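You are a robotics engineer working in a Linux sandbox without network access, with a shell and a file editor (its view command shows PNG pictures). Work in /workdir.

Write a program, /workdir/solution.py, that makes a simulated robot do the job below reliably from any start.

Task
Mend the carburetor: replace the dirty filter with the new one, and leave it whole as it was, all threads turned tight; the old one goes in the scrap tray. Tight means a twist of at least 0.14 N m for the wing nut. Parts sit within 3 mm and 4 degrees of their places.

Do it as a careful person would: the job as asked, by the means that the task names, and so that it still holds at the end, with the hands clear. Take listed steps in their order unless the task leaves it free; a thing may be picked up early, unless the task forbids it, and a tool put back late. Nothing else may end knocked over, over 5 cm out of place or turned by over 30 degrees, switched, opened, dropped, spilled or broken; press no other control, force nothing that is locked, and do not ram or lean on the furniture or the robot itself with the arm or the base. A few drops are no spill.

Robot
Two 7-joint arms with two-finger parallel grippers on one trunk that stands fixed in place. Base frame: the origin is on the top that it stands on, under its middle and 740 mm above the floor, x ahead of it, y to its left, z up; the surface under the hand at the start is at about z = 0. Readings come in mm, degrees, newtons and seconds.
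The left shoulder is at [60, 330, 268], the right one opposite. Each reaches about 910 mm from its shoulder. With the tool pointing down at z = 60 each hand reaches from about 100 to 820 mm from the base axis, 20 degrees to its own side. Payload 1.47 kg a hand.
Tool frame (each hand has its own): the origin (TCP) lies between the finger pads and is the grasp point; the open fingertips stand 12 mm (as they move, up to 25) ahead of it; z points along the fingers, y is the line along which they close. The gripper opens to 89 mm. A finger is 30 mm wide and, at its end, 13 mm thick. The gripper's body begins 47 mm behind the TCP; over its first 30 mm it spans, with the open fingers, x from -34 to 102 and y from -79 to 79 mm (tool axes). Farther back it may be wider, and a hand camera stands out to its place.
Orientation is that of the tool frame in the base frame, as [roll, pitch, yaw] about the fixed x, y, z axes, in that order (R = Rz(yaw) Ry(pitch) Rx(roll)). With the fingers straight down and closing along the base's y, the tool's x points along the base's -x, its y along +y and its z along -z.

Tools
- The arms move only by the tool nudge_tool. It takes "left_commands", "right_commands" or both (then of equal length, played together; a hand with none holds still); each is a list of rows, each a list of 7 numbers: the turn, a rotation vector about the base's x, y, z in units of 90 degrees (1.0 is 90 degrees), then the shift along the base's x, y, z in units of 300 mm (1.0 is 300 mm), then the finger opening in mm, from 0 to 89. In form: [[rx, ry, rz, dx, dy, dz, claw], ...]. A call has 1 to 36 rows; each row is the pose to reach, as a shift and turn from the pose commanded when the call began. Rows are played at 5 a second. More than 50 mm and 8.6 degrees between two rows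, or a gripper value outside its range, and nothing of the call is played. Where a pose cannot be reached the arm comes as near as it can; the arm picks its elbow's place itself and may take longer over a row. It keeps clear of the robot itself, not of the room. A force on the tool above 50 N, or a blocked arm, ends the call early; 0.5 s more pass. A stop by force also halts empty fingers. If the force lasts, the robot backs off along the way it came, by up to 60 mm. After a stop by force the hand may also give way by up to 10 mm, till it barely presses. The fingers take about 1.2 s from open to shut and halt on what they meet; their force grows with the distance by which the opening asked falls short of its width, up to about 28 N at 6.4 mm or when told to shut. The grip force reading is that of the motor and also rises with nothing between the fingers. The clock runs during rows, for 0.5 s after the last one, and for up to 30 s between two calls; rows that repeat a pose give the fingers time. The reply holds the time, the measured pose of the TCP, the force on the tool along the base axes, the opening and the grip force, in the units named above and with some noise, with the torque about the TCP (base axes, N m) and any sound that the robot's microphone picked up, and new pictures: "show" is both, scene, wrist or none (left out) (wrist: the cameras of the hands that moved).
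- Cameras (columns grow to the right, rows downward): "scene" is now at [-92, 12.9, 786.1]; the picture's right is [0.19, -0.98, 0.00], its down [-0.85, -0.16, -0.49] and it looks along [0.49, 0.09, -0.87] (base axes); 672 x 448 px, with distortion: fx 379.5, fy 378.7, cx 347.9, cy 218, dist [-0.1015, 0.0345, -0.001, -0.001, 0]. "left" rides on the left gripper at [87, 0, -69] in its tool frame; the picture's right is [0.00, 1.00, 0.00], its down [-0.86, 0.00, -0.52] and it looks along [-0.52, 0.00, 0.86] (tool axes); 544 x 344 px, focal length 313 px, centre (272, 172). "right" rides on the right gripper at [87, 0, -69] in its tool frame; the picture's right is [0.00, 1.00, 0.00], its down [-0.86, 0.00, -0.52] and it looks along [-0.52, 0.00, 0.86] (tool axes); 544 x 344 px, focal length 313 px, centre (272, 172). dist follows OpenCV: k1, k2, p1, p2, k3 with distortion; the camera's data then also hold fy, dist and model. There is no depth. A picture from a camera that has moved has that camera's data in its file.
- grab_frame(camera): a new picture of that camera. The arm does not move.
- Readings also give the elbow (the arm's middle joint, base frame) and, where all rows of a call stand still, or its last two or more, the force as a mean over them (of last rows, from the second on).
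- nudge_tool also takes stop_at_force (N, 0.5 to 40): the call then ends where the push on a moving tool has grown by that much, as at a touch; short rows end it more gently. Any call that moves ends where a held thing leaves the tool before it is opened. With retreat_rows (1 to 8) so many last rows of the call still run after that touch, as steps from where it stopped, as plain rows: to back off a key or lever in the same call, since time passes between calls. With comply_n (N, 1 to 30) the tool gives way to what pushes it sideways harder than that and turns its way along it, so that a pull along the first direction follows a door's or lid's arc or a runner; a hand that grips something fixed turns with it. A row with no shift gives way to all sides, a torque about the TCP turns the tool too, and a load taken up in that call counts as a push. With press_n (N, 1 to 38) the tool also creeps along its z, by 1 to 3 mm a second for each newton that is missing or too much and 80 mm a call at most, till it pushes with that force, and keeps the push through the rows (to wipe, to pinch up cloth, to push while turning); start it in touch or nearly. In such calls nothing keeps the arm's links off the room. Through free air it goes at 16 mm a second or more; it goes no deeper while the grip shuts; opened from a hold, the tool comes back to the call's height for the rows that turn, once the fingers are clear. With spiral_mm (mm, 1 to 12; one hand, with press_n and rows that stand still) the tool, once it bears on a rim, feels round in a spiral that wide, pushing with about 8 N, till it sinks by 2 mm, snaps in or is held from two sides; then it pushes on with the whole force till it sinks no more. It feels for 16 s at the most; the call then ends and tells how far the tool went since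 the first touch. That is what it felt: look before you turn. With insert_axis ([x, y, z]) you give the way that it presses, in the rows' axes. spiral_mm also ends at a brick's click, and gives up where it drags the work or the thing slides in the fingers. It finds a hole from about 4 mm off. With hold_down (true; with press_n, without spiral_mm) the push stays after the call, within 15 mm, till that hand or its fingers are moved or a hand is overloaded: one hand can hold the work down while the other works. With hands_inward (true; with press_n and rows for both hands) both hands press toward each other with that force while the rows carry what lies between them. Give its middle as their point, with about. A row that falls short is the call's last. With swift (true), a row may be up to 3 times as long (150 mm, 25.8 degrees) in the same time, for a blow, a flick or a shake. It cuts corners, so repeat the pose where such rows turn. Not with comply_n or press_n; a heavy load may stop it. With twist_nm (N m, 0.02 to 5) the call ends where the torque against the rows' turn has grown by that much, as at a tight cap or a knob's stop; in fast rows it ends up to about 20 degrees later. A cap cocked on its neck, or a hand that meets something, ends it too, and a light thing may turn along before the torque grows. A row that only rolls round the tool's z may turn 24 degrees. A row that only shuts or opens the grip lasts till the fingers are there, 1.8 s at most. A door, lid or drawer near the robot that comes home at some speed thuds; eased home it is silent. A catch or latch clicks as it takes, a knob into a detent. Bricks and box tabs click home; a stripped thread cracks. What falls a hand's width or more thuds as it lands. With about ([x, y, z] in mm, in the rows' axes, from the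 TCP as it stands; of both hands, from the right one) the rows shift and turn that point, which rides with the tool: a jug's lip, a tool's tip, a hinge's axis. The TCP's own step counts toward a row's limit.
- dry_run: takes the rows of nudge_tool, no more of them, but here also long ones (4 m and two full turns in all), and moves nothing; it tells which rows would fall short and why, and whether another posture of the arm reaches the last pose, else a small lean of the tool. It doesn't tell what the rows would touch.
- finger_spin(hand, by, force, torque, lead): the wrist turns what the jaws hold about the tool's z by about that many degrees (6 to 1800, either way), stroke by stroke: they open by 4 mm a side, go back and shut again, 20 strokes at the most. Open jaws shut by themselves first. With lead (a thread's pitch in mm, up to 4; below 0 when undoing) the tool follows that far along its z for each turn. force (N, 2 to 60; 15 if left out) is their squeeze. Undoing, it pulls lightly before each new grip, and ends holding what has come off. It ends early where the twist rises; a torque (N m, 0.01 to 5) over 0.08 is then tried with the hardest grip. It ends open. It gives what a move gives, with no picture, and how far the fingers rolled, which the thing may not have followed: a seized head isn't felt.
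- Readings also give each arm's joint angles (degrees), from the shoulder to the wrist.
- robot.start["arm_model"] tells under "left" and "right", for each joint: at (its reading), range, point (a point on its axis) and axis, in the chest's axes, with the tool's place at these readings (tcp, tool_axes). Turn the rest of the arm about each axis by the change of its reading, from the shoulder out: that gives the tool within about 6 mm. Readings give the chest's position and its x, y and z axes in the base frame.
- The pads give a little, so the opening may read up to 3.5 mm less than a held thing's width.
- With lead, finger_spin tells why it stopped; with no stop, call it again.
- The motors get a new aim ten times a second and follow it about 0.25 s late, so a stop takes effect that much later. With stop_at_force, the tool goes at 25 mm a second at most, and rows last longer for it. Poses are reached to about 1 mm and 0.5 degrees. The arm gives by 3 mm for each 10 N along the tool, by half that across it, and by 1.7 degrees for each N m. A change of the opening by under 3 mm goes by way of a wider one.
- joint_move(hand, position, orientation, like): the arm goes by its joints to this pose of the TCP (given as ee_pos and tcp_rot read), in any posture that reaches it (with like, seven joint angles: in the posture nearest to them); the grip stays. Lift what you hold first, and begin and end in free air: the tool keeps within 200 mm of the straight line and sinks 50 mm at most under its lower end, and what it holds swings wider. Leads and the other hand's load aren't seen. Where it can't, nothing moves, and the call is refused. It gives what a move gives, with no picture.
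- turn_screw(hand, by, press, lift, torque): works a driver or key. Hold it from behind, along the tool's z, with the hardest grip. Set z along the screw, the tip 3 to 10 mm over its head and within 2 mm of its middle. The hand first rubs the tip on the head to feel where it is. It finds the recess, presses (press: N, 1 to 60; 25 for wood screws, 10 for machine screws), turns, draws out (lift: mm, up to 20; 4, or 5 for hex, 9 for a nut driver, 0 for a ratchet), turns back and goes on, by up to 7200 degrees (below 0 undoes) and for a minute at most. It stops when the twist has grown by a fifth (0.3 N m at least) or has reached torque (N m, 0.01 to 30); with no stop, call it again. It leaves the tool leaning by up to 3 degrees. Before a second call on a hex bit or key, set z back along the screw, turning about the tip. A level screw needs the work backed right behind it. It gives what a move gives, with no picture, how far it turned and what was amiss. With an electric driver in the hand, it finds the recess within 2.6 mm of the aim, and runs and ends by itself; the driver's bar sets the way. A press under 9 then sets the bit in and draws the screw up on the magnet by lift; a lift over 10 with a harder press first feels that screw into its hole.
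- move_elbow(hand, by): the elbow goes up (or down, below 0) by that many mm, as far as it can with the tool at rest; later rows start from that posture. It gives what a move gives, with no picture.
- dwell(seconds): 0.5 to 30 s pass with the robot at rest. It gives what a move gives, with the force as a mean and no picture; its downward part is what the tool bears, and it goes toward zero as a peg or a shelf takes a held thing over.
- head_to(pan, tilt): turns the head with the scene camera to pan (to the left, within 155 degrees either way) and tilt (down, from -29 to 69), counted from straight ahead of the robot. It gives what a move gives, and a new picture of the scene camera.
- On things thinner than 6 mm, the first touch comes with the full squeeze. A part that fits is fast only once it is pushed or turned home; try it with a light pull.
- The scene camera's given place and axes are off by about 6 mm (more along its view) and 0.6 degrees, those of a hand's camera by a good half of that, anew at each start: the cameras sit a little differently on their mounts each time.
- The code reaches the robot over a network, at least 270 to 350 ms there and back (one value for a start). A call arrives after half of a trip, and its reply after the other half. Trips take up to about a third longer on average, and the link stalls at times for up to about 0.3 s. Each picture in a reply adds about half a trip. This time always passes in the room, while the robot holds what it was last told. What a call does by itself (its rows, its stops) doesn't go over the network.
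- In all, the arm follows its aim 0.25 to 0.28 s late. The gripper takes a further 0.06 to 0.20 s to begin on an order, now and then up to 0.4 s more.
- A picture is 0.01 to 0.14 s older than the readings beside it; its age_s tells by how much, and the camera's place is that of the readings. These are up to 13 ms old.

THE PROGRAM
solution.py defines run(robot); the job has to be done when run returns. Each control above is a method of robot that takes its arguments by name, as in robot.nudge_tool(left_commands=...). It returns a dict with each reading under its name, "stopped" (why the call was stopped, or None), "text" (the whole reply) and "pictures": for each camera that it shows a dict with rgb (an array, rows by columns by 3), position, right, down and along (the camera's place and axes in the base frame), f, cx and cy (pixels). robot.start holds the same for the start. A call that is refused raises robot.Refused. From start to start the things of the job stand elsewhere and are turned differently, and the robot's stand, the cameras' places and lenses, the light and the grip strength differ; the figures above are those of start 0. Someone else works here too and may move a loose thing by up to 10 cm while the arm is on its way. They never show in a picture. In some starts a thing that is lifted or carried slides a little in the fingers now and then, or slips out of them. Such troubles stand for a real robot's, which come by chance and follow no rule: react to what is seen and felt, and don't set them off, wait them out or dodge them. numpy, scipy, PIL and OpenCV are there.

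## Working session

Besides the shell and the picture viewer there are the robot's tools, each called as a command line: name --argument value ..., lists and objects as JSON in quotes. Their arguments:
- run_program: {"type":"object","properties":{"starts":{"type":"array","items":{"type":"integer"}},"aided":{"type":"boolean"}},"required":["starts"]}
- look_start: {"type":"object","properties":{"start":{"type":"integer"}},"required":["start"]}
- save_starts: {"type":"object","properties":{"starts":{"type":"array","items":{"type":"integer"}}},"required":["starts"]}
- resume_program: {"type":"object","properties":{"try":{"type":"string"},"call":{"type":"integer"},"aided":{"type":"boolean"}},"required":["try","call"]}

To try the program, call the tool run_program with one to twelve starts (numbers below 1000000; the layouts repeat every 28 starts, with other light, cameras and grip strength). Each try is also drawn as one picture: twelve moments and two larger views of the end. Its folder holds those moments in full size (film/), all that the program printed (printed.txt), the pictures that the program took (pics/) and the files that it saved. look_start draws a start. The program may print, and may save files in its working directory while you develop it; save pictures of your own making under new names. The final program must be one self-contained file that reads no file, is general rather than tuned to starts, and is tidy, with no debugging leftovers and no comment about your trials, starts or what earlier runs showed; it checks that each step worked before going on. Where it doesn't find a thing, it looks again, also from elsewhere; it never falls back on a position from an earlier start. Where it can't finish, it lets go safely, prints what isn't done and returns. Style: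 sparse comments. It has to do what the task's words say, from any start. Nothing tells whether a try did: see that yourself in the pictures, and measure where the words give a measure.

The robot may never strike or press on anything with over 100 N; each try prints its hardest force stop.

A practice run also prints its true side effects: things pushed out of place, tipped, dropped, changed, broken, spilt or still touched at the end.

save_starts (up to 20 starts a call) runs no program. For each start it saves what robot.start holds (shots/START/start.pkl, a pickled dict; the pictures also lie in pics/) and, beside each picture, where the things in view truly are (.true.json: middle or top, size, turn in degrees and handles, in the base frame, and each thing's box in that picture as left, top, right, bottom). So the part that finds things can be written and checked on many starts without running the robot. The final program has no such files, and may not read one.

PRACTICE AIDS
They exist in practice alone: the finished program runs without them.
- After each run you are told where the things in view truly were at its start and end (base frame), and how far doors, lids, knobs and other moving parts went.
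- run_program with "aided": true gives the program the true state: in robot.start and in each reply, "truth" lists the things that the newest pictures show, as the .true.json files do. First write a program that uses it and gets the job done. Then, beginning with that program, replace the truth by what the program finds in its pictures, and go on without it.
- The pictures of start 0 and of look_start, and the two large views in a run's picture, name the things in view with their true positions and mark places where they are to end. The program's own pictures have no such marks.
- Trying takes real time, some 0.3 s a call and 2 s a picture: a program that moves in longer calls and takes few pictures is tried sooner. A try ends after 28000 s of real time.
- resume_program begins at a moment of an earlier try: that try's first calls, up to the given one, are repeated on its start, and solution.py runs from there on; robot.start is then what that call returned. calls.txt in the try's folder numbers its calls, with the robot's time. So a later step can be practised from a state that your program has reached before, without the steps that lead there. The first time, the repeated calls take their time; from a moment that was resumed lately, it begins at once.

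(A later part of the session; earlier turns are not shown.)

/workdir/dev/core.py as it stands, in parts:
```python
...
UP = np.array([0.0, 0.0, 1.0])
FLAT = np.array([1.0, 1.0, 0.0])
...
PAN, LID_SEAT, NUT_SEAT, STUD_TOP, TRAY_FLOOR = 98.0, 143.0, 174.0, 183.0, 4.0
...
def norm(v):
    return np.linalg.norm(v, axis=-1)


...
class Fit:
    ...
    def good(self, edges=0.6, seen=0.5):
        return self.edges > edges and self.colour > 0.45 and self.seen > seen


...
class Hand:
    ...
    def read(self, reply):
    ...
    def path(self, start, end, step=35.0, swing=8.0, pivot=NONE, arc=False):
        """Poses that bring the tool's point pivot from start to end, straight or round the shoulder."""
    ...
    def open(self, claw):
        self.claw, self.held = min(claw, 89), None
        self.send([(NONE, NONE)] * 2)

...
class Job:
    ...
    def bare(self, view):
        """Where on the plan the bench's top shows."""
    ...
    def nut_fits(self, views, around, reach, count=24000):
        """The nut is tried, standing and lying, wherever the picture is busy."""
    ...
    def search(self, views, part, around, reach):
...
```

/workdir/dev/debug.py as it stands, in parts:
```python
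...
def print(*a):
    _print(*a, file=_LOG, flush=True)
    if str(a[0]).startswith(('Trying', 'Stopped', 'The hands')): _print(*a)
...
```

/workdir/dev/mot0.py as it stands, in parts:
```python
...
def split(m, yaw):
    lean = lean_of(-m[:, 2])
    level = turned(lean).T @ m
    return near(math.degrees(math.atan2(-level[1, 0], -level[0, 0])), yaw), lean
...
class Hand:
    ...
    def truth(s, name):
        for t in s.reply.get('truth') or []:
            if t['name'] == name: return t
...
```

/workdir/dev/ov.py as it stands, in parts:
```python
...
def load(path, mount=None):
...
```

```bash
cd /workdir; for d in runs/031_*; do echo "== $d $(grep -cE 'leant|ELBOW|crack' $d/log.txt) $(grep -B14 '^tighten' $d/log.txt | grep -oE 'w [0-9.]+ F|Mz [-0-9.]+' | tr -d 'FMzw' | tr '\n' ' ' | tr -s ' ')"; done; for s in 73 75; do grep -E "^find|^Trying|^lower|nut_holds|nut_on_stud|check_hold" runs/031_start$s/log.txt | cut -c1-170 | tail -22; echo; done
```

```text
== runs/031_start66 0  14.8 0.11 14.8 0.11 15.4 0.14 15.4 0.13 15.8 0.09 15.8 0.09 15.8 0.07 15.8 0.11 15.8 0.18 15.8 0.21 15.8 0.18 15.8 0.27 15.8 0.26 15.8 0.34 
== runs/031_start67 1  15.2 0.15 15.2 0.12 15.2 0.12 15.2 0.12 15.2 0.08 15.2 0.06 15.2 0.1 15.2 0.17 15.2 0.16 15.2 0.23 15.2 0.3 15.2 0.24 15.9 0.28 15.9 0.36 
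== runs/031_start68 0  14.8 0.1 14.8 0.16 14.8 0.14 15.2 0.1 15.2 0.07 15.2 0.13 15.4 0.11 15.4 0.08 15.4 0.22 15.4 0.16 15.4 0.24 15.4 0.22 15.4 0.37 
== runs/031_start69 0  14.5 0.11 15.2 0.06 15.2 0.07 15.7 0.09 15.7 0.07 15.7 0.09 15.7 0.1 15.7 0.23 15.7 0.17 15.7 0.22 15.7 0.13 15.7 0.28 15.7 0.32 16.0 0.37 
== runs/031_start70 0  14.8 0.1 15.1 0.09 15.1 0.11 15.1 0.1 15.4 0.07 15.4 0.14 15.4 0.14 15.4 0.18 15.4 0.13 15.4 0.23 15.4 0.32 15.4 0.3 16.1 0.29 16.1 0.45 
== runs/031_start71 0  15.5 0.12 15.5 0.09 15.5 0.13 15.5 0.06 15.5 0.07 15.5 0.05 15.5 0.17 15.5 0.26 15.5 0.16 15.5 0.29 15.5 0.27 15.5 0.22 16.1 0.31 16.1 0.39 
== runs/031_start72 0  14.9 0.15 14.9 0.11 15.2 0.13 15.2 0.08 15.2 0.12 15.5 0.11 15.5 0.12 15.5 0.21 15.5 0.16 15.5 0.16 15.5 0.19 15.5 0.28 16.1 0.3 16.1 0.36 
== runs/031_start73 0  14.7 0.16 14.7 0.12 14.9 0.16 14.9 0.15 15.7 0.15 15.7 0.06 15.7 0.08 15.7 0.15 15.7 0.21 15.7 0.25 15.7 0.12 15.7 0.24 16.1 0.29 16.1 0.39 
== runs/031_start74 0  15.1 0.19 15.1 0.14 15.1 0.17 15.2 0.11 15.2 0.11 15.2 0.11 15.7 0.15 15.7 0.11 15.7 0.14 15.7 0.2 15.7 0.23 15.7 0.23 15.7 0.24 15.7 0.34 
== runs/031_start75 0  14.9 0.09 14.9 0.12 14.9 0.11 15.4 0.12 15.4 0.08 15.4 0.04 15.4 0.12 15.4 0.08 15.4 0.19 15.4 0.19 15.4 0.11 15.4 0.16 15.4 0.34 
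== runs/031_start76 0  14.9 0.15 14.9 0.1 14.9 0.12 14.9 0.12 15.7 0.13 15.7 0.1 15.7 0.1 15.7 0.22 15.7 0.19 15.7 0.2 15.7 0.2 15.7 0.31 15.7 0.4 
== runs/031_start78 0  14.6 0.11 14.6 0.17 14.6 0.15 15.0 0.13 15.0 0.17 15.5 0.07 15.5 0.12 15.5 0.15 15.5 0.22 15.5 0.24 15.5 0.14 15.5 0.19 15.5 0.3 15.8 0.36 
find  dirty filter [299.7  30.5  97.9] yaw -0 tilt 0.6 e0.88 c1.00 s0.82 TRUE [300.0, 30.0, 123.0] yaw 90.0 tilt 0 err [-0.1  0.6 -0.1]
check_hold  dirty filter [276.8 306.8 213.9] yaw -92 tilt 0.2 e0.78 c1.00 s0.30 TRUE [277.0, 307.0, 239.0] yaw -1.0 tilt 1 err [-0.3 -0.2 -0.1] off [ 1.2 69.4 46. ]
lower -1.0 dirty filter [278.2 308.2   3.4] yaw -92 tilt 0.4 e0.94 c1.00 s0.25 TRUE [279.0, 309.0, 29.0] yaw -1.0 tilt 0 err [-0.7 -1.  -0.6]
find  dirty filter [277.1 308.5   3.1] yaw -92 tilt 1.0 e0.93 c1.00 s1.00 TRUE [279.0, 309.0, 29.0] yaw -1.0 tilt 0 err [-1.5 -0.6 -0.9]
find  new filter [ 354.3 -143.8    0. ] yaw 0 tilt 0.0 e1.00 c1.00 s1.00 TRUE [354.0, -144.0, 25.0] yaw 41.0 tilt 0 err [0.3 0.2 0. ]
check_hold  new filter [298.8  29.1 209.1] yaw -0 tilt 0.6 e1.00 c1.00 s0.28 TRUE [299.0, 29.0, 235.0] yaw 42.0 tilt 0 err [-0.4 -0.1 -0.9] off [  0.3 -69.6  50.5]
check_hold  new filter [299.8  29.1 115.8] yaw -1 tilt 0.2 e1.00 c1.00 s0.28 TRUE [300.0, 29.0, 141.0] yaw 42.0 tilt 0 err [-0.2  0.  -0.2] off [  0.3 -69.6  50.1]
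lower -0.2 new filter [300.4  30.1  97.9] yaw -1 tilt 0.4 e1.00 c1.00 s0.28 TRUE [301.0, 30.0, 123.0] yaw 42.0 tilt 0 err [-0.6 -0.  -0.1]
find  new filter [299.5  29.8  98.2] yaw -1 tilt 0.2 e1.00 c1.00 s0.77 TRUE [300.0, 30.0, 123.0] yaw 42.0 tilt 0 err [-0.4 -0.1  0.2]
find  lid [ 410.1 -343.3    0. ] yaw 0 tilt 0.0 e0.95 c1.00 s1.00 TRUE [410.0, -344.0, 16.0] yaw 82.0 tilt 0 err [ 0.1  0.7 -0.5]
check_hold  lid [300.1  29.8 219.5] yaw -1 tilt 0.2 e0.81 c1.00 s0.72 TRUE [301.0, 30.0, 235.0] yaw 81.0 tilt 0 err [-0.9 -0.2  0. ] off [-1.1 -0.1 40.1]
check_hold  lid [300.8  30.  187.8] yaw -1 tilt 0.2 e0.83 c1.00 s0.72 TRUE [301.0, 30.0, 204.0] yaw 81.0 tilt 0 err [-0.3 -0.1 -0.7] off [-0.9 -0.1 40.3]
lower -0.3 lid [299.6  29.6 142.7] yaw -1 tilt 0.2 e0.83 c1.00 s0.72 TRUE [300.0, 30.0, 159.0] yaw 80.0 tilt 0 err [-0.4 -0.4 -0.8]
find  lid [299.9  30.7 142.8] yaw -1 tilt 0.1 e0.95 c1.00 s0.83 TRUE [300.0, 31.0, 159.0] yaw 80.0 tilt 0 err [-0.1 -0.3 -0.7]
find  wing nut [485.5 -61.4   0. ] yaw -90 tilt 0.0 e0.76 c1.00 s1.00 TRUE [485.0, -63.0, 10.0] yaw -91.0 tilt 0 err [ 0.5  1.6 -0.5]
check_hold  wing nut [302.4  29.9 228.7] yaw -4 tilt 0.6 e0.77 c1.00 s1.00 TRUE [300.0, 30.0, 241.0] yaw -4.0 tilt 0 err [ 2.5 -0.1 -2.8] off [-3.3  0.4 31. ]
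check_hold  wing nut [300.5  30.2 191.2] yaw -4 tilt 0.5 e0.71 c1.00 s1.00 TRUE [298.0, 30.0, 204.0] yaw -4.0 tilt 0 err [ 2.5  0.3 -3.3] off [-3.1  0.3 30.3]
lower -2.4 wing nut [301.4  30.3 180.1] yaw -4 tilt 0.4 e0.71 c1.00 s1.00 TRUE [300.0, 30.0, 191.0] yaw -4.0 tilt 0 err [ 1.5  0.4 -1.4]
lower -0.2 wing nut [300.2  30.2 182.3] yaw -4 tilt 0.5 e0.71 c1.00 s1.00 TRUE [300.0, 30.0, 192.0] yaw -4.0 tilt 0 err [ 0.2  0.2 -0.2]
nut_holds True wing nut [299.7  29.6 181.4] yaw 86 tilt 0.5 e0.71 c1.00 s1.00 TRUE [300.0, 30.0, 191.0] yaw 87.0 tilt 0 err [-0.4 -0.4 -0.1]
nut_on_stud True wing nut [299.6  30.2 180.1] yaw 87 tilt 0.0 e0.81 c0.96 s1.00 TRUE [300.0, 30.0, 191.0] yaw 87.0 tilt 0 err [-0.4  0.2 -1.4]
nut_on_stud True wing nut [299.8  29.6 173.4] yaw 32 tilt 0.0 e0.75 c1.00 s1.00 TRUE [300.0, 30.0, 183.0] yaw -148.0 tilt 0 err [-0.2 -0.4 -0.1]

check_hold  new filter [299.9  31.3 116.6] yaw -1 tilt 1.1 e1.00 c1.00 s0.28 TRUE [300.0, 29.0, 142.0] yaw -31.0 tilt 0 err [-0.2  1.8 -0.4] off [  0.9 -69.7  45.7]
lower -0.4 new filter [300.1  31.1  97.6] yaw -1 tilt 1.0 e1.00 c1.00 s0.28 TRUE [300.0, 29.0, 123.0] yaw -31.0 tilt 0 err [ 0.1  1.7 -0.4]
find  new filter [300.   30.   98.2] yaw -1 tilt 0.2 e1.00 c1.00 s0.85 TRUE [300.0, 29.0, 123.0] yaw -31.0 tilt 0 err [0.  1.1 0.2]
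find  lid [ 420.6 -460.1    0. ] yaw 1 tilt 0.0 e0.94 c1.00 s1.00 TRUE [421.0, -461.0, 16.0] yaw 91.0 tilt 0 err [-0.4  0.9 -0.5]
check_hold  lid [299.7  31.3 219.4] yaw -0 tilt 0.0 e0.86 c1.00 s0.72 TRUE [300.0, 31.0, 235.0] yaw 89.0 tilt 0 err [-0.3  0.3 -0.1] off [-0.4 -0.3 40.8]
check_hold  lid [299.5  31.3 188.7] yaw -0 tilt 0.0 e0.85 c1.00 s0.72 TRUE [300.0, 31.0, 204.0] yaw 89.0 tilt 0 err [-0.5  0.3  0.2] off [-0.7 -0.4 40.7]
lower 0.6 lid [300.   30.  143.6] yaw -0 tilt 0.0 e0.85 c1.00 s0.72 TRUE [301.0, 30.0, 159.0] yaw 89.0 tilt 0 err [-1.   0.   0.1]
find  lid [300.3  30.6 142.7] yaw -0 tilt 0.0 e0.97 c1.00 s0.86 TRUE [301.0, 30.0, 159.0] yaw 89.0 tilt 0 err [-0.7  0.6 -0.8]
find  wing nut [ 414.9 -129.7    0. ] yaw -96 tilt 0.0 e0.72 c1.00 s1.00 TRUE [415.0, -131.0, 10.0] yaw -97.0 tilt 0 err [-0.1  1.3 -0.5]
Trying again: the wing nut slipped out.
find  wing nut [ 427.6 -147.2   10. ] yaw 12 tilt 117.2 e0.74 c0.99 s1.00 TRUE [430.0, -157.0, 6.0] yaw -169.0 tilt 120 err [-0.7  1.5 -0.3]
lower -3.5 wing nut [ 395.4 -155.3   -3.5] yaw -14 tilt 0.8 e0.91 c0.99 s1.00 TRUE [395.0, -160.0, 8.0] yaw 178.0 tilt 91 err [ 0.3  4.6 -2. ]
find  wing nut [ 395.9 -149.9    6.7] yaw -2 tilt 93.9 e0.85 c0.99 s1.00 TRUE [395.0, -160.0, 7.0] yaw 178.0 tilt 90 err [ 0.5  0.6 -1. ]
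lower -2.3 wing nut [ 370.1 -155.6   -2.4] yaw -170 tilt 0.5 e0.82 c0.93 s1.00 TRUE [370.0, -158.0, 12.0] yaw 7.0 tilt 28 err [ 0.1  2.4 -4.9]
find  wing nut [ 369.3 -162.3    0. ] yaw -174 tilt 0.0 e0.77 c1.00 s1.00 TRUE [370.0, -164.0, 10.0] yaw 6.0 tilt 0 err [-0.7  1.7 -0.5]
check_hold  wing nut [303.9  30.4 229.2] yaw -4 tilt 0.4 e0.70 c1.00 s1.00 TRUE [301.0, 30.0, 242.0] yaw 176.0 tilt 0 err [ 3.   0.5 -3.4] off [-3.5  0.8 30.9]
check_hold  wing nut [299.5  29.  191.3] yaw -4 tilt 0.3 e0.71 c1.00 s1.00 TRUE [298.0, 29.0, 203.0] yaw 176.0 tilt 0 err [ 1.4  0.1 -2.2] off [-2.7  0.5 29.7]
lower -2.3 wing nut [300.5  30.5 180.3] yaw -4 tilt 0.3 e0.71 c1.00 s1.00 TRUE [300.0, 30.0, 191.0] yaw 176.0 tilt 0 err [ 0.5  0.5 -1.2]
lower 0.0 wing nut [299.6  30.3 182.5] yaw -4 tilt 0.3 e0.71 c1.00 s1.00 TRUE [300.0, 30.0, 191.0] yaw 176.0 tilt 0 err [-0.4  0.4  1. ]
nut_holds True wing nut [299.6  29.1 181.4] yaw 86 tilt 0.4 e0.71 c1.00 s1.00 TRUE [300.0, 30.0, 191.0] yaw -93.0 tilt 0 err [-0.4 -0.8 -0.1]
nut_on_stud True wing nut [299.8  31.3 179. ] yaw 88 tilt 0.0 e0.76 c0.98 s1.00 TRUE [300.0, 30.0, 191.0] yaw -93.0 tilt 0 err [-0.2  1.3 -2.5]
nut_on_stud True wing nut [300.1  30.5 173.5] yaw 39 tilt 0.0 e0.73 c1.00 s1.00 TRUE [300.0, 30.0, 183.0] yaw 39.0 tilt 0 err [ 0.1  0.5 -0. ]
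```

```bash
cd /workdir && grep -B6 -A3 -E 'leant|ELBOW|crack' runs/031_start67/log.txt | cut -c1-200; sed -n '/^nut_holds True/,$p' runs/031_start73/log.txt | grep -E "twist|>>|nudge 2 " | cut -c1-150 | awk '{print $1,$2,$3,$4,$5,$6,$7,$8,$9,$10,$11,$12,$13,$(NF-9),$(NF-8)}' | tail -75 | head -60
```

```text
     >> stopped in row 8 (left hand): the force on the tool changed by as much as was asked; the commanded pose now lies on the row's line, as far along as the tool got
lower -0.5 dirty filter [278.6 360.1   3.4] yaw 119 tilt 0.5 e0.94 c1.00 s0.25 TRUE [280.0, 361.0, 29.0] yaw -150.0 tilt 0 err [-1.4 -1.1 -0.6]
  . l nudge 2  [340.4, 394.6, 49.8] a299 l0 w 42.4 F [-0.1  0.2  0.2] Mz -0.01 j3 4 j7 104 el 47 t 291.9
  . l nudge 4  [340.2, 393.9, 94.9] a299 l0 w 42.4 F [-0.1 -0.2  0.7] Mz 0.02 j3 4 j7 104 el -1 t 293.6
  . l nudge 6  [341.2, 394.7, 260.3] a299 l0 w 80.5 F [-0.8 -0.2 -0.2] Mz 0.0 j3 3 j7 104 el -71 t 296.0
  . l nudge 16  [337.9, 359.9, 259.6] a180 l0 w 80.5 F [0.5 0.6 0.2] Mz -0.01 j3 -15 j7 5 el -91 t 300.1
  !! ELBOW [-90.8, 381.2, 520.2]
   pred 164 el -88 vs -91 dq [ 1  0 -1  0 -1  0  0]
  pic 21 left
  search dirty filter [277.9 361.9   0. ] t0 e0.99 c1.00 s1.00 sc0.40 | [277.8 361.9   0. ] t0 e0.99 c1.00 s1.00 sc0.40 | [301.9 368.9   0. ] t0 e0.47 c0.65 s1.00 sc0.17 0.1s
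>> stopped in row 9 (right hand): the force on the tool changed pose now
. r nudge 2 [366.6, 10.7, 147.6] a-106 l0 w 43.8 F [-0. Mz 0.01
. r nudge 2 [410.0, -344.1, 80.7] a-104 l0 w 74.6 F [0.1 Mz -0.01
. r nudge 2 [410.2, -343.6, 40.0] a-104 l0 w 44.8 F [0. Mz 0.08
. r nudge 2 [301.1, 31.0, 228.1] a-105 l0 w 44.8 F [-0.2 Mz -0.01
>> stopped in row 8 (right hand): the force on the tool changed pose now
. r nudge 2 [300.1, 30.9, 183.0] a-105 l0 w 66.4 F [ Mz -0.03
. r nudge 2 [484.9, -61.8, 66.5] a-90 l0 w 48.6 F [0.1 Mz 0.01
. r nudge 2 [484.9, -61.7, 27.7] a-90 l0 w 14.4 F [0.1 Mz -0.04
>> stopped in row 10 (right hand): the force on the tool changed pose now
. r nudge 2 [296.4, 30.2, 214.2] a-4 l0 w 14.4 F [ Mz 0.0
. r nudge 2 [298.7, 29.3, 214.0] a-4 l0 w 14.4 F [-0.7 Mz 0.02
>> stopped in row 5 (right hand): the force on the tool changed pose now
>> stopped in row 4 (right hand): the force on the tool changed pose now
>> stopped in row 3 (right hand): the force on the tool changed pose now
>> stopped in row 3 (right hand): the force on the tool changed pose now
. r nudge 2 [299.9, 29.1, 209.1] a-273 l0 w 14.4 F [-0.2 Mz -0.03
. r nudge 2 [299.9, 29.1, 209.1] a-273 l0 w 47.8 F [-0. Mz 0.0
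. r nudge 2 [299.9, 29.1, 209.1] a-273 l0 w 69.6 F [-0. Mz 0.02
. r nudge 2 [299.5, 29.4, 231.0] a-273 l0 w 69.6 F [0. Mz 0.0
. r nudge 2 [299.9, 30.2, 260.6] a-273 l0 w 47.4 F [ Mz -0.01
. r nudge 2 [299.2, 30.1, 232.4] a-93 l0 w 47.4 F [ Mz -0.01
. r nudge 2 [300.0, 30.2, 208.0] a-93 l0 w 14.3 F [ Mz -0.01
. r nudge 13 {'twist_nm': 0.15} [299.9, 29.6, 207.2] a-272 l0 w 14.3 Mz 0.05
. r nudge 2 [299.9, 29.6, 207.2] a-272 l0 w 48.1 F [ Mz 0.0
. r nudge 2 [300.1, 30.1, 206.7] a-92 l0 w 14.5 F [-0.1 Mz -0.01
. r nudge 13 {'twist_nm': 0.15} [300.0, 29.7, 206.1] a-272 l0 w 14.5 Mz 0.0
. r nudge 2 [300.0, 29.7, 206.1] a-272 l0 w 48.1 F [ Mz -0.01
. r nudge 2 [300.1, 30.5, 206.2] a-93 l0 w 14.2 F [ Mz 0.02
. r nudge 13 {'twist_nm': 0.15} [299.9, 29.5, 205.7] a-273 l0 w 14.2 Mz 0.01
. r nudge 2 [299.7, 29.7, 205.6] a-272 l0 w 48.0 F [ Mz 0.0
. r nudge 2 [299.8, 30.2, 205.1] a-92 l0 w 14.5 F [ Mz 0.01
. r nudge 13 {'twist_nm': 0.15} [300.0, 29.7, 204.4] a-273 l0 w 14.5 Mz 0.02
. r nudge 2 [299.7, 30.1, 204.4] a-272 l0 w 47.7 F [ Mz 0.01
. r nudge 2 [299.8, 29.8, 204.6] a-92 l0 w 14.4 F [0.9 Mz 0.01
. r nudge 13 {'twist_nm': 0.15} [300.1, 30.1, 203.7] a-273 l0 w 14.4 Mz -0.04
. r nudge 2 [300.1, 30.1, 203.7] a-273 l0 w 48.1 F [-0.2 Mz -0.03
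. r nudge 2 [300.1, 30.0, 204.6] a-92 l0 w 14.5 F [ Mz 0.02
. r nudge 13 {'twist_nm': 0.15} [300.0, 29.6, 203.6] a-273 l0 w 14.5 Mz 0.01
. r nudge 2 [299.3, 29.9, 203.6] a-272 l0 w 47.9 F [ Mz 0.03
. r nudge 2 [299.8, 30.2, 204.2] a-93 l0 w 14.3 F [ Mz 0.01
. r nudge 13 {'twist_nm': 0.15} [300.1, 29.9, 203.5] a-273 l0 w 14.3 Mz -0.01
. r nudge 2 [300.1, 29.9, 203.5] a-273 l0 w 47.9 F [ Mz 0.01
. r nudge 2 [299.8, 29.6, 202.7] a-92 l0 w 14.5 F [ Mz 0.03
. r nudge 13 {'twist_nm': 0.15} [300.1, 29.9, 202.2] a-272 l0 w 14.5 Mz -0.03
. r nudge 2 [299.3, 30.2, 202.6] a-272 l0 w 48.0 F [ Mz 0.0
. r nudge 2 [299.9, 30.2, 202.6] a-93 l0 w 14.5 F [ Mz 0.0
. r nudge 31 {'twist_nm': 0.15} [300.2, 29.8, 202.3] a-273 l0 w 14.5 Mz 0.02
. r nudge 2 [299.7, 30.0, 202.2] a-273 l0 w 48.1 F [ Mz -0.02
. r nudge 2 [300.3, 29.4, 201.6] a-93 l0 w 14.5 F [ Mz 0.0
. r nudge 31 {'twist_nm': 0.15} [300.0, 30.2, 201.1] a-273 l0 w 14.5 Mz 0.03
. r nudge 2 [299.3, 29.6, 200.9] a-272 l0 w 48.0 F [ Mz 0.0
. r nudge 2 [300.0, 30.1, 201.5] a-92 l1 w 14.6 F [ Mz 0.02
. r nudge 31 {'twist_nm': 0.15} [299.8, 30.0, 201.0] a-272 l0 w 14.6 Mz 0.0
. r nudge 2 [299.8, 30.0, 201.0] a-272 l0 w 47.9 F [ Mz -0.01
. r nudge 2 [300.0, 29.3, 200.5] a-92 l0 w 14.6 F [1.7 Mz 0.02
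. r nudge 31 {'twist_nm': 0.15} [299.6, 29.4, 200.5] a-126 l1 w 14.6 Mz -0.03
>> stopped in row 7 (right hand): the torque grew by the amount amount asked;
. r nudge 2 [299.6, 29.4, 200.5] a-128 l1 w 14.7 F [-0.2 Mz 0.06
. r nudge 2 [299.5, 29.4, 200.4] a-131 l1 w 14.7 F [0.7 Mz 0.16
```

```bash
cd /workdir && grep -E "^find|^Trying|^lower|nut_holds|nut_on_stud|check_hold|calibrate|search|track" runs/031_start73/log.txt | cut -c1-190 | head -40
```

```text
calibrate  right mount [-0.2, 0.83, 7.13, 0.07, -0.1, -0.03] stud [299.68, 29.88, 0.0]
nut_on_stud True wing nut [299.8  29.9 173.4] yaw 90 tilt 0.0 e0.72 c1.00 s1.00 TRUE [300.0, 30.0, 184.0] yaw 90.0 tilt 0 err [-0.2 -0.1 -1.1]
nut_holds True wing nut [299.7  29.9 180.2] yaw -90 tilt 0.0 e0.88 c0.97 s1.00 TRUE [300.0, 30.0, 191.0] yaw -90.0 tilt 0 err [-0.3 -0.1 -1.3]
nut_holds True wing nut [299.7  29.9 180.9] yaw -90 tilt 0.0 e0.88 c0.97 s1.00 TRUE [300.0, 30.0, 191.0] yaw 90.0 tilt 0 err [-0.3 -0.1 -0.6]
nut_holds False wing nut [299.7  29.9 181.5] yaw -90 tilt 0.0 e0.88 c0.97 s1.00 TRUE [299.0, 30.0, 200.0] yaw -90.0 tilt 0 err [ 0.7 -0.1 -9. ]
check_hold  wing nut [485.7 -66.5 230.5] yaw -91 tilt 0.9 e0.72 c1.00 s1.00 TRUE [486.0, -65.0, 242.0] yaw -91.0 tilt 0 err [-0.3 -1.7 -2. ] off [-1.7 -0.1 28.8]
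lower -2.4 wing nut [485.3 -64.4  -2.4] yaw -91 tilt 0.9 e0.72 c1.00 s1.00 TRUE [485.0, -63.0, 10.0] yaw -91.0 tilt 0 err [ 0.3 -1.6 -2.9]
  search wing nut [346.7  34.7   7.3] t90 e0.64 c0.95 s1.00 sc0.16 | [484.9 -61.    0. ] t0 e0.72 c1.00 s1.00 sc0.16 | [347.1  34.2  11.3] t120 e0.66 c0.96 s1.00 sc0.16 0.6s
  search wing nut [484.3 -60.3   0. ] t0 e0.68 c0.90 s1.00 sc0.16 | [484.2 -60.2  -0. ] t0 e0.68 c0.89 s1.00 sc0.16 | [246.5  90.3   5.7] t51 e0.58 c0.96 s1.00 sc0.14 0.5s
  search wing nut [347.   33.7   7.3] t90 e0.62 c0.97 s1.00 sc0.17 | [347.7  33.   11.3] t120 e0.66 c0.98 s1.00 sc0.17 | [485.2 -61.5   0. ] t0 e0.72 c1.00 s1.00 sc0.16 0.4s
  search wing nut [269.3  97.3  11.3] t120 e0.59 c1.00 s1.00 sc0.13 | [254.1  92.5   0. ] t0 e0.53 c0.99 s1.00 sc0.12 | [254.1  92.6   0. ] t0 e0.53 c0.99 s1.00 sc0.12 0.7s
  search wing nut [311.2  27.6   7.3] t90 e0.49 c1.00 s1.00 sc0.12 | [311.2  27.6   7.3] t90 e0.49 c1.00 s1.00 sc0.12 | [312.8  53.    5.7] t51 e0.51 c1.00 s1.00 sc0.12 0.5s
  search wing nut [242.2 106.1   7.3] t90 e0.59 c0.97 s1.00 sc0.13 | [257.6  90.8   5.7] t51 e0.56 c0.97 s1.00 sc0.13 | [247.9  88.4   5.7] t51 e0.50 c0.97 s1.00 sc0.13 0.8s
  search wing nut [266.   72.8   7.3] t90 e0.65 c1.00 s1.00 sc0.14 | [320.7  21.4   7.3] t90 e0.58 c1.00 s1.00 sc0.13 | [320.7  21.4   7.3] t90 e0.59 c1.00 s1.00 sc0.12 0.6s
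  search wing nut [273.4  78.7   5.7] t51 e0.65 c1.00 s1.00 sc0.15 | [271.5  76.5   7.3] t90 e0.59 c1.00 s1.00 sc0.14 | [270.4  76.6   7.3] t90 e0.60 c1.00 s1.00 sc0.14 0.9s
  search wing nut [243.1 106.7   7.3] t90 e0.57 c0.96 s1.00 sc0.12 | [250.6  87.9   5.7] t51 e0.50 c1.00 s1.00 sc0.11 | [234.8  97.7   7.3] t90 e0.56 c0.98 s1.00 sc0.11 1.4s
  search wing nut [350.4  96.4   5.7] t51 e0.35 c1.00 s1.00 sc0.09 | [353.4  96.8  11.3] t120 e0.33 c1.00 s1.00 sc0.09 | [326.9  70.8   0. ] t0 e0.34 c1.00 s1.00 sc0.09 1.5s
  search wing nut [222.2  55.3 104. ] t0 e0.61 c0.99 s1.00 sc0.15 | [492.5 289.2   5.7] t51 e0.59 c1.00 s1.00 sc0.15 | [497.6 267.8   5.7] t51 e0.58 c1.00 s1.00 sc0.14 0.4s
  search wing nut [293.4  54.  181.3] t90 e0.42 c1.00 s1.00 sc0.11 | [280.1  33.9 185.3] t120 e0.35 c1.00 s1.00 sc0.11 | [293.7  50.6 185.3] t120 e0.32 c1.00 s1.00 sc0.10 0.5s
  search wing nut [533.  412.3   7.3] t90 e0.39 c1.00 s1.00 sc0.10 | [528.5 409.1  11.3] t120 e0.37 c1.00 s1.00 sc0.10 | [528.5 409.1  11.3] t120 e0.38 c1.00 s1.00 sc0.10 0.7s
  search wing nut [256.8 -29.2   0. ] t0 e0.55 c1.00 s1.00 sc0.13 | [286.3  79.    0. ] t0 e0.60 c1.00 s1.00 sc0.13 | [250.3 100.3   5.7] t51 e0.54 c1.00 s1.00 sc0.13 0.7s
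  search wing nut [394.7  29.1   5.7] t51 e0.54 c0.97 s1.00 sc0.14 | [398.9  29.1   5.7] t51 e0.50 c0.97 s1.00 sc0.13 | [383.7  27.4   0. ] t0 e0.47 c1.00 s1.00 sc0.12 0.5s
  search wing nut [483.3 -63.4   0. ] t0 e0.81 c1.00 s1.00 sc0.21 | [483.3 -63.4   0. ] t0 e0.81 c1.00 s1.00 sc0.21 | [300.5   3.1   5.7] t51 e0.50 c1.00 s1.00 sc0.12 0.5s
  search wing nut [483.3 -64.3   0. ] t0 e0.78 c0.99 s1.00 sc0.20 | [483.3 -64.3   0. ] t0 e0.77 c0.99 s1.00 sc0.19 | [490.4 -63.9  11.3] t120 e0.64 c0.99 s1.00 sc0.14 0.4s
find  wing nut [483.3 -64.3   0. ] yaw 89 tilt 0.0 e0.78 c0.99 s1.00 TRUE [485.0, -63.0, 10.0] yaw -91.0 tilt 0 err [-1.7 -1.3 -0.5]
  search lid [299.7  30.  143. ] t0 e0.96 c1.00 s0.86 sc0.35 | [304.6  -3.2   0. ] t0 e0.20 c1.00 s1.00 sc0.11 | [256.2 -41.2   0. ] t0 e0.14 c1.00 s1.00 sc0.10 0.3s
find  lid [299.7  30.1 143. ] yaw -0 tilt 0.1 e0.96 c1.00 s0.86 TRUE [300.0, 30.0, 159.0] yaw 90.0 tilt 0 err [-0.3  0.  -0.5]
track 0.5 lid [299.3  29.7 143. ] yaw -0 tilt 0.1 e0.92 c1.00 s1.00 TRUE [300.0, 30.0, 159.0] yaw 90.0 tilt 0 err [-0.7 -0.3 -0.5]
check_hold  lid [ 409.8 -345.   219.2] yaw 0 tilt 0.1 e0.75 c1.00 s0.72 TRUE [410.0, -344.0, 235.0] yaw 86.0 tilt 0 err [-0.2 -1.  -0.3] off [-0.  -0.2 40.4]
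lower 0.3 lid [ 409.6 -344.7    0.3] yaw 0 tilt 0.1 e0.75 c1.00 s0.72 TRUE [410.0, -344.0, 16.0] yaw 82.0 tilt 0 err [-0.4 -0.7 -0.2]
  search lid [ 409.8 -343.3    0. ] t0 e0.94 c1.00 s1.00 sc0.46 | [ 443.9 -380.2    0. ] t0 e0.17 c0.54 s1.00 sc0.08 | [ 443.2 -284.7    0. ] t0 e0.22 c0.55 s0.86 sc0.08 0.1s
find  lid [ 409.8 -343.3    0. ] yaw 0 tilt 0.0 e0.94 c1.00 s1.00 TRUE [410.0, -344.0, 16.0] yaw 82.0 tilt 0 err [-0.2  0.7 -0.5]
calibrate  left mount [-1.54, 0.54, -2.34, 0.1, -0.06, -0.02] stud [299.68, 29.88, 0.0]
  search scrap tray [278.2 308.8  -0. ] t0 e0.99 c1.00 s1.00 sc0.37 | [278.2 308.8   0. ] t0 e0.99 c1.00 s1.00 sc0.37 | [278.2 308.8   0. ] t0 e0.99 c1.00 s1.00 sc0.37 0.1s
find  scrap tray [278.2 308.8  -0. ] yaw 90 tilt 0.0 e0.99 c1.00 s1.00 TRUE err [-1.8 -1.2 -0. ]
  search dirty filter [299.8  30.5  98. ] t0 e0.88 c1.00 s0.82 sc0.31 | [278.3  54.8   0. ] t0 e0.50 c1.00 s1.00 sc0.18 | [278.4  54.7   0. ] t0 e0.49 c1.00 s1.00 sc0.18 0.1s
find  dirty filter [299.7  30.5  97.9] yaw -0 tilt 0.6 e0.88 c1.00 s0.82 TRUE [300.0, 30.0, 123.0] yaw 90.0 tilt 0 err [-0.1  0.6 -0.1]
track 0.8 dirty filter [300.1  29.8  97.9] yaw -0 tilt 0.6 e0.77 c1.00 s0.60 TRUE [300.0, 30.0, 123.0] yaw 90.0 tilt 0 err [ 0.4 -0.1 -0.1]
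check_hold  dirty filter [276.8 306.8 213.9] yaw -92 tilt 0.2 e0.78 c1.00 s0.30 TRUE [277.0, 307.0, 239.0] yaw -1.0 tilt 1 err [-0.3 -0.2 -0.1] off [ 1.2 69.4 46. ]
track 7.7 scrap tray [278.2 308.8  -0. ] yaw 90 tilt 0.0 e0.94 c1.00 s0.25 TRUE err [-1.8 -1.2 -0. ]
```

```bash
cd /workdir && cat > dev/t17.py <<'EOF'
import sys, time, glob, re; sys.path.insert(0, '/workdir/dev')
from ov import *
class R:
    start = pickle.load(open('/workdir/shots/17/start.pkl', 'rb'))
def cases(pattern):
    for d in sorted(glob.glob(pattern)):
        if not glob.glob(d + '/log.txt'): continue
        lines = open(d + '/log.txt').read().split('\n')
        m = re.search(r'stud \[([-0-9.]+), ([-0-9.]+)', '\n'.join(lines))
        stud = np.array([float(m[1]), float(m[2]), 0]) if m else np.array([301., 30, 0])
        for a, b in zip(lines, lines[1:]):
            if a.startswith('  pic') and b.startswith('  search wing nut'):
                n, cam = a.split()[1:]
                yield d, stud, f'{d}/{int(n):03d}_{cam}.pkl'
def setup(d, stud, v):
    j = Job(R); j.stud = stud
    j.bare(load(sorted(glob.glob(d + '/*_scene.pkl'))[0]))
    j.lid.pos = stud + LID_SEAT * UP; j.old.pos = stud + PAN * UP; j.tray.pos = stud + [-20, 280, 0]
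    return j
if __name__ == '__main__':
    rng = np.random.default_rng(0); ok = n = bad = 0
    for d, stud, f in itertools.chain(*(cases(p) for p in sys.argv[1:])):
        v = load(f); j = setup(d, stud, v)
        t = v.truth.get('wing nut'); true = np.array(t['centre']) if t else None
        scene = v.d['cam'] == 'scene'
        ax = v.axes[2] * 0.86 + v.axes[1] * 0.08
        around = stud if scene else (v.eye - ax * v.eye[2] / ax[2]) * FLAT
        fits = j.nut_fits([v], around, 450 if scene else 150)
        mids = [x.pos + 9.5 * x.turn[:, 2] for x in fits]
        hit = [true is not None and norm(m - true) < (30 if scene else 8) for m in mids]
        inview = true is not None and (scene or np.abs(true - around)[:2].max() < 150)
        tr = [x for x, h in zip(fits, hit) if h][:1]; fa = [x for x, h in zip(fits, hit) if not h][:1]
        n += inview; ok += inview and hit[0]; bad += (not hit[0]) and fits[0].good()
        if (inview and not hit[0]) or (fa and fa[0].good(0.5)) or (tr and not tr[0].good(0.66)):
            print(f[14:], 'IN' if inview else 'out', true, 'T', [f'{x.score:.2f} e{x.edges:.2f} {getattr(x, "calm", 0):.2f}' for x in tr], 'F', [f'{x.pos} {x.score:.2f} e{x.edges:.2f} {getattr(x, "calm", 0):.2f}' for x in fa])
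    print('found', ok, 'of', n, 'false accepted', bad)
EOF
python dev/t17.py '/workdir/runs/031_*' '/workdir/runs/028_*' '/workdir/runs/021_*' 2>&1 | tail -70
```

```text
031_start66/007_right.pkl IN [470. -72.  10.] T ['0.16 e0.70 0.00'] F ['[ 379.6 -263.1    7.3] 0.12 e0.56 0.00']
031_start66/008_right.pkl IN [470. -72.  10.] T ['0.17 e0.68 0.00'] F ['[293.6  69.3   5.7] 0.15 e0.60 0.00']
031_start66/009_right.pkl IN [470. -72.  10.] T ['0.16 e0.73 0.00'] F ['[ 385.8 -261.1    7.3] 0.13 e0.60 0.00']
031_start66/038_right.pkl out [444.   6.  10.] T [] F ['[363.1 -41.6   7.3] 0.12 e0.55 0.00']
031_start66/039_right.pkl IN [444.   6.  10.] T ['0.18 e0.73 0.00'] F ['[356.8  24.7   7.3] 0.14 e0.60 0.00']
031_start67/007_right.pkl IN [437. -66.  10.] T ['0.16 e0.71 0.00'] F ['[ 339.3 -223.9    7.3] 0.11 e0.56 0.00']
031_start68/007_right.pkl IN [455. -87.  10.] T ['0.17 e0.74 0.00'] F ['[ 388.6 -142.1    0. ] 0.12 e0.53 0.00']
031_start69/007_right.pkl IN [464. -80.  10.] T ['0.16 e0.72 0.00'] F ['[363.2 -39.3   7.3] 0.13 e0.60 0.00']
031_start70/007_right.pkl IN [ 395. -178.   10.] T ['0.17 e0.74 0.00'] F ['[ 281.7 -179.     7.3] 0.12 e0.55 0.00']
031_start73/007_right.pkl IN [485. -63.  10.] T ['0.16 e0.72 0.00'] F ['[344.1 -36.4   5.7] 0.13 e0.63 0.00']
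031_start73/008_right.pkl IN [485. -63.  10.] T ['0.16 e0.69 0.00'] F ['[293.8  72.9   5.7] 0.13 e0.57 0.00']
031_start73/009_right.pkl IN [485. -63.  10.] T ['0.16 e0.72 0.00'] F ['[ 381.3 -208.4    7.3] 0.13 e0.55 0.00']
031_start73/010_scene.pkl IN [485. -63.  10.] T [] F ['[249.8 100.2   5.7] 0.13 e0.59 0.00']
031_start73/011_right.pkl out [485. -63.  10.] T [] F ['[274.   83.3   5.7] 0.14 e0.59 0.00']
031_start73/012_right.pkl out [485. -63.  10.] T [] F ['[ 393.4 -206.7   11.3] 0.11 e0.51 0.00']
031_start73/013_right.pkl out [485. -63.  10.] T [] F ['[310.3  61.1   7.3] 0.14 e0.61 0.00']
031_start73/014_right.pkl out [485. -63.  10.] T [] F ['[270.4  76.6   7.3] 0.14 e0.61 0.00']
031_start73/015_right.pkl out [485. -63.  10.] T [] F ['[253.7  86.2   5.7] 0.13 e0.54 0.00']
031_start73/016_right.pkl out [485. -63.  10.] T [] F ['[290.9  91.1   0. ] 0.13 e0.59 0.00']
031_start73/017_scene.pkl IN [485. -63.  10.] T [] F ['[526.  313.8   5.7] 0.14 e0.60 0.00']
031_start73/020_scene.pkl IN [485. -63.  10.] T [] F ['[254.9 -26.3   0. ] 0.13 e0.54 0.00']
031_start73/022_left.pkl out [485. -63.  10.] T [] F ['[254.1 143.3   5.7] 0.13 e0.53 0.00']
031_start73/023_left.pkl IN [485. -63.  10.] T ['0.20 e0.78 0.00'] F ['[305.3  80.3  11.3] 0.13 e0.58 0.00']
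031_start74/007_right.pkl IN [430. -70.  10.] T ['0.16 e0.72 0.00'] F ['[ 396.4 -172.6    0. ] 0.12 e0.55 0.00']
031_start75/007_right.pkl IN [ 415. -131.   10.] T ['0.17 e0.75 0.00'] F ['[ 405.1 -255.7    0. ] 0.13 e0.62 0.00']
031_start75/035_right.pkl IN [ 430. -157.    6.] T ['0.19 e0.72 0.00'] F ['[ 425.8 -143.9    5.7] 0.13 e0.61 0.00']
031_start75/039_right.pkl IN [ 395. -160.    7.] T ['0.21 e0.83 0.00'] F ['[352.7 -38.9   7.3] 0.13 e0.55 0.00']
031_start75/040_right.pkl IN [ 395. -160.    7.] T ['0.19 e0.84 0.00'] F ['[313.7  -5.8   0. ] 0.13 e0.53 0.00']
028_start56/007_right.pkl IN [486.  -9.  10.] T ['0.17 e0.71 0.00'] F ['[344.4  12.6   5.7] 0.12 e0.62 0.00']
028_start57/007_right.pkl IN [ 389. -150.   10.] T ['0.15 e0.67 0.00'] F ['[ 322.7 -230.4    0. ] 0.11 e0.53 0.00']
028_start58/007_right.pkl IN [ 396. -233.   10.] T ['0.16 e0.71 0.00'] F ['[ 388.5 -471.7    5.7] 0.11 e0.51 0.00']
028_start63/007_right.pkl IN [ 396. -235.   10.] T ['0.16 e0.72 0.00'] F ['[ 278.8 -180.9    0. ] 0.12 e0.51 0.00']
028_start64/007_right.pkl IN [436. -65.  10.] T ['0.16 e0.71 0.00'] F ['[ 376.2 -132.6    0. ] 0.13 e0.58 0.00']
028_start81/007_right.pkl IN [ 406. -136.   10.] T ['0.17 e0.73 0.00'] F ['[ 396.4 -233.6    7.3] 0.11 e0.53 0.00']
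021_start41/036_right.pkl IN [ 420. -279.   10.] T ['0.18 e0.70 0.00'] F ['[ 432.8 -268.5    5.7] 0.10 e0.50 0.00']
021_start44/007_right.pkl IN [297.  43. 181.] T [] F ['[323.2  68.4   0. ] 0.14 e0.60 0.00']
021_start44/008_right.pkl IN [297.  43. 181.] T [] F ['[346.8 -26.8   5.7] 0.13 e0.53 0.00']
021_start47/007_right.pkl IN [ 420. -130.   10.] T ['0.15 e0.67 0.00'] F ['[ 363.9 -350.5    5.7] 0.12 e0.50 0.00']
021_start48/006_right.pkl out [ 408. -159.   10.] T [] F ['[ 275.4 -223.4    0. ] 0.11 e0.52 0.00']
021_start48/007_left.pkl out [ 408. -159.   10.] T [] F ['[ 277.8 -180.2    5.7] 0.12 e0.54 0.00']
021_start48/008_left.pkl IN [ 408. -159.   10.] T ['0.18 e0.77 0.00'] F ['[ 269.8 -230.1    5.7] 0.12 e0.54 0.00']
021_start48/009_scene.pkl IN [ 408. -159.   10.] T [] F ['[ 138.  -160.6    5.7] 0.13 e0.57 0.00']
021_start48/010_scene.pkl IN [ 408. -159.   10.] T [] F ['[264.9  65.2   0. ] 0.14 e0.63 0.00']
021_start48/011_scene.pkl IN [ 408. -159.   10.] T [] F ['[ 153.  -170.2    5.7] 0.13 e0.58 0.00']
021_start48/012_scene.pkl IN [ 408. -159.   10.] T [] F ['[263.7   5.6 163.3] 0.13 e0.61 0.00']
021_start48/015_left.pkl out [ 408. -159.   10.] T [] F ['[311.2  67.6   7.3] 0.13 e0.54 0.00']
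021_start48/016_left.pkl out [ 408. -159.   10.] T [] F ['[344.8 -35.6   5.7] 0.12 e0.55 0.00']
021_start48/017_left.pkl IN [ 408. -159.   10.] T ['0.19 e0.77 0.00'] F ['[ 252.1 -122.1    7.3] 0.13 e0.57 0.00']
021_start48/047_right.pkl IN [ 408. -159.   10.] T ['0.18 e0.71 0.00'] F ['[ 396.4 -147.9    5.7] 0.10 e0.55 0.00']
021_start53/007_right.pkl IN [ 425. -124.   10.] T ['0.16 e0.71 0.00'] F ['[ 442.8 -276.4    0. ] 0.12 e0.50 0.00']
021_start55/007_right.pkl IN [460. -47.  10.] T ['0.16 e0.72 0.00'] F ['[ 443.1 -252.2    5.7] 0.12 e0.53 0.00']
found 91 of 100 false accepted 5
```

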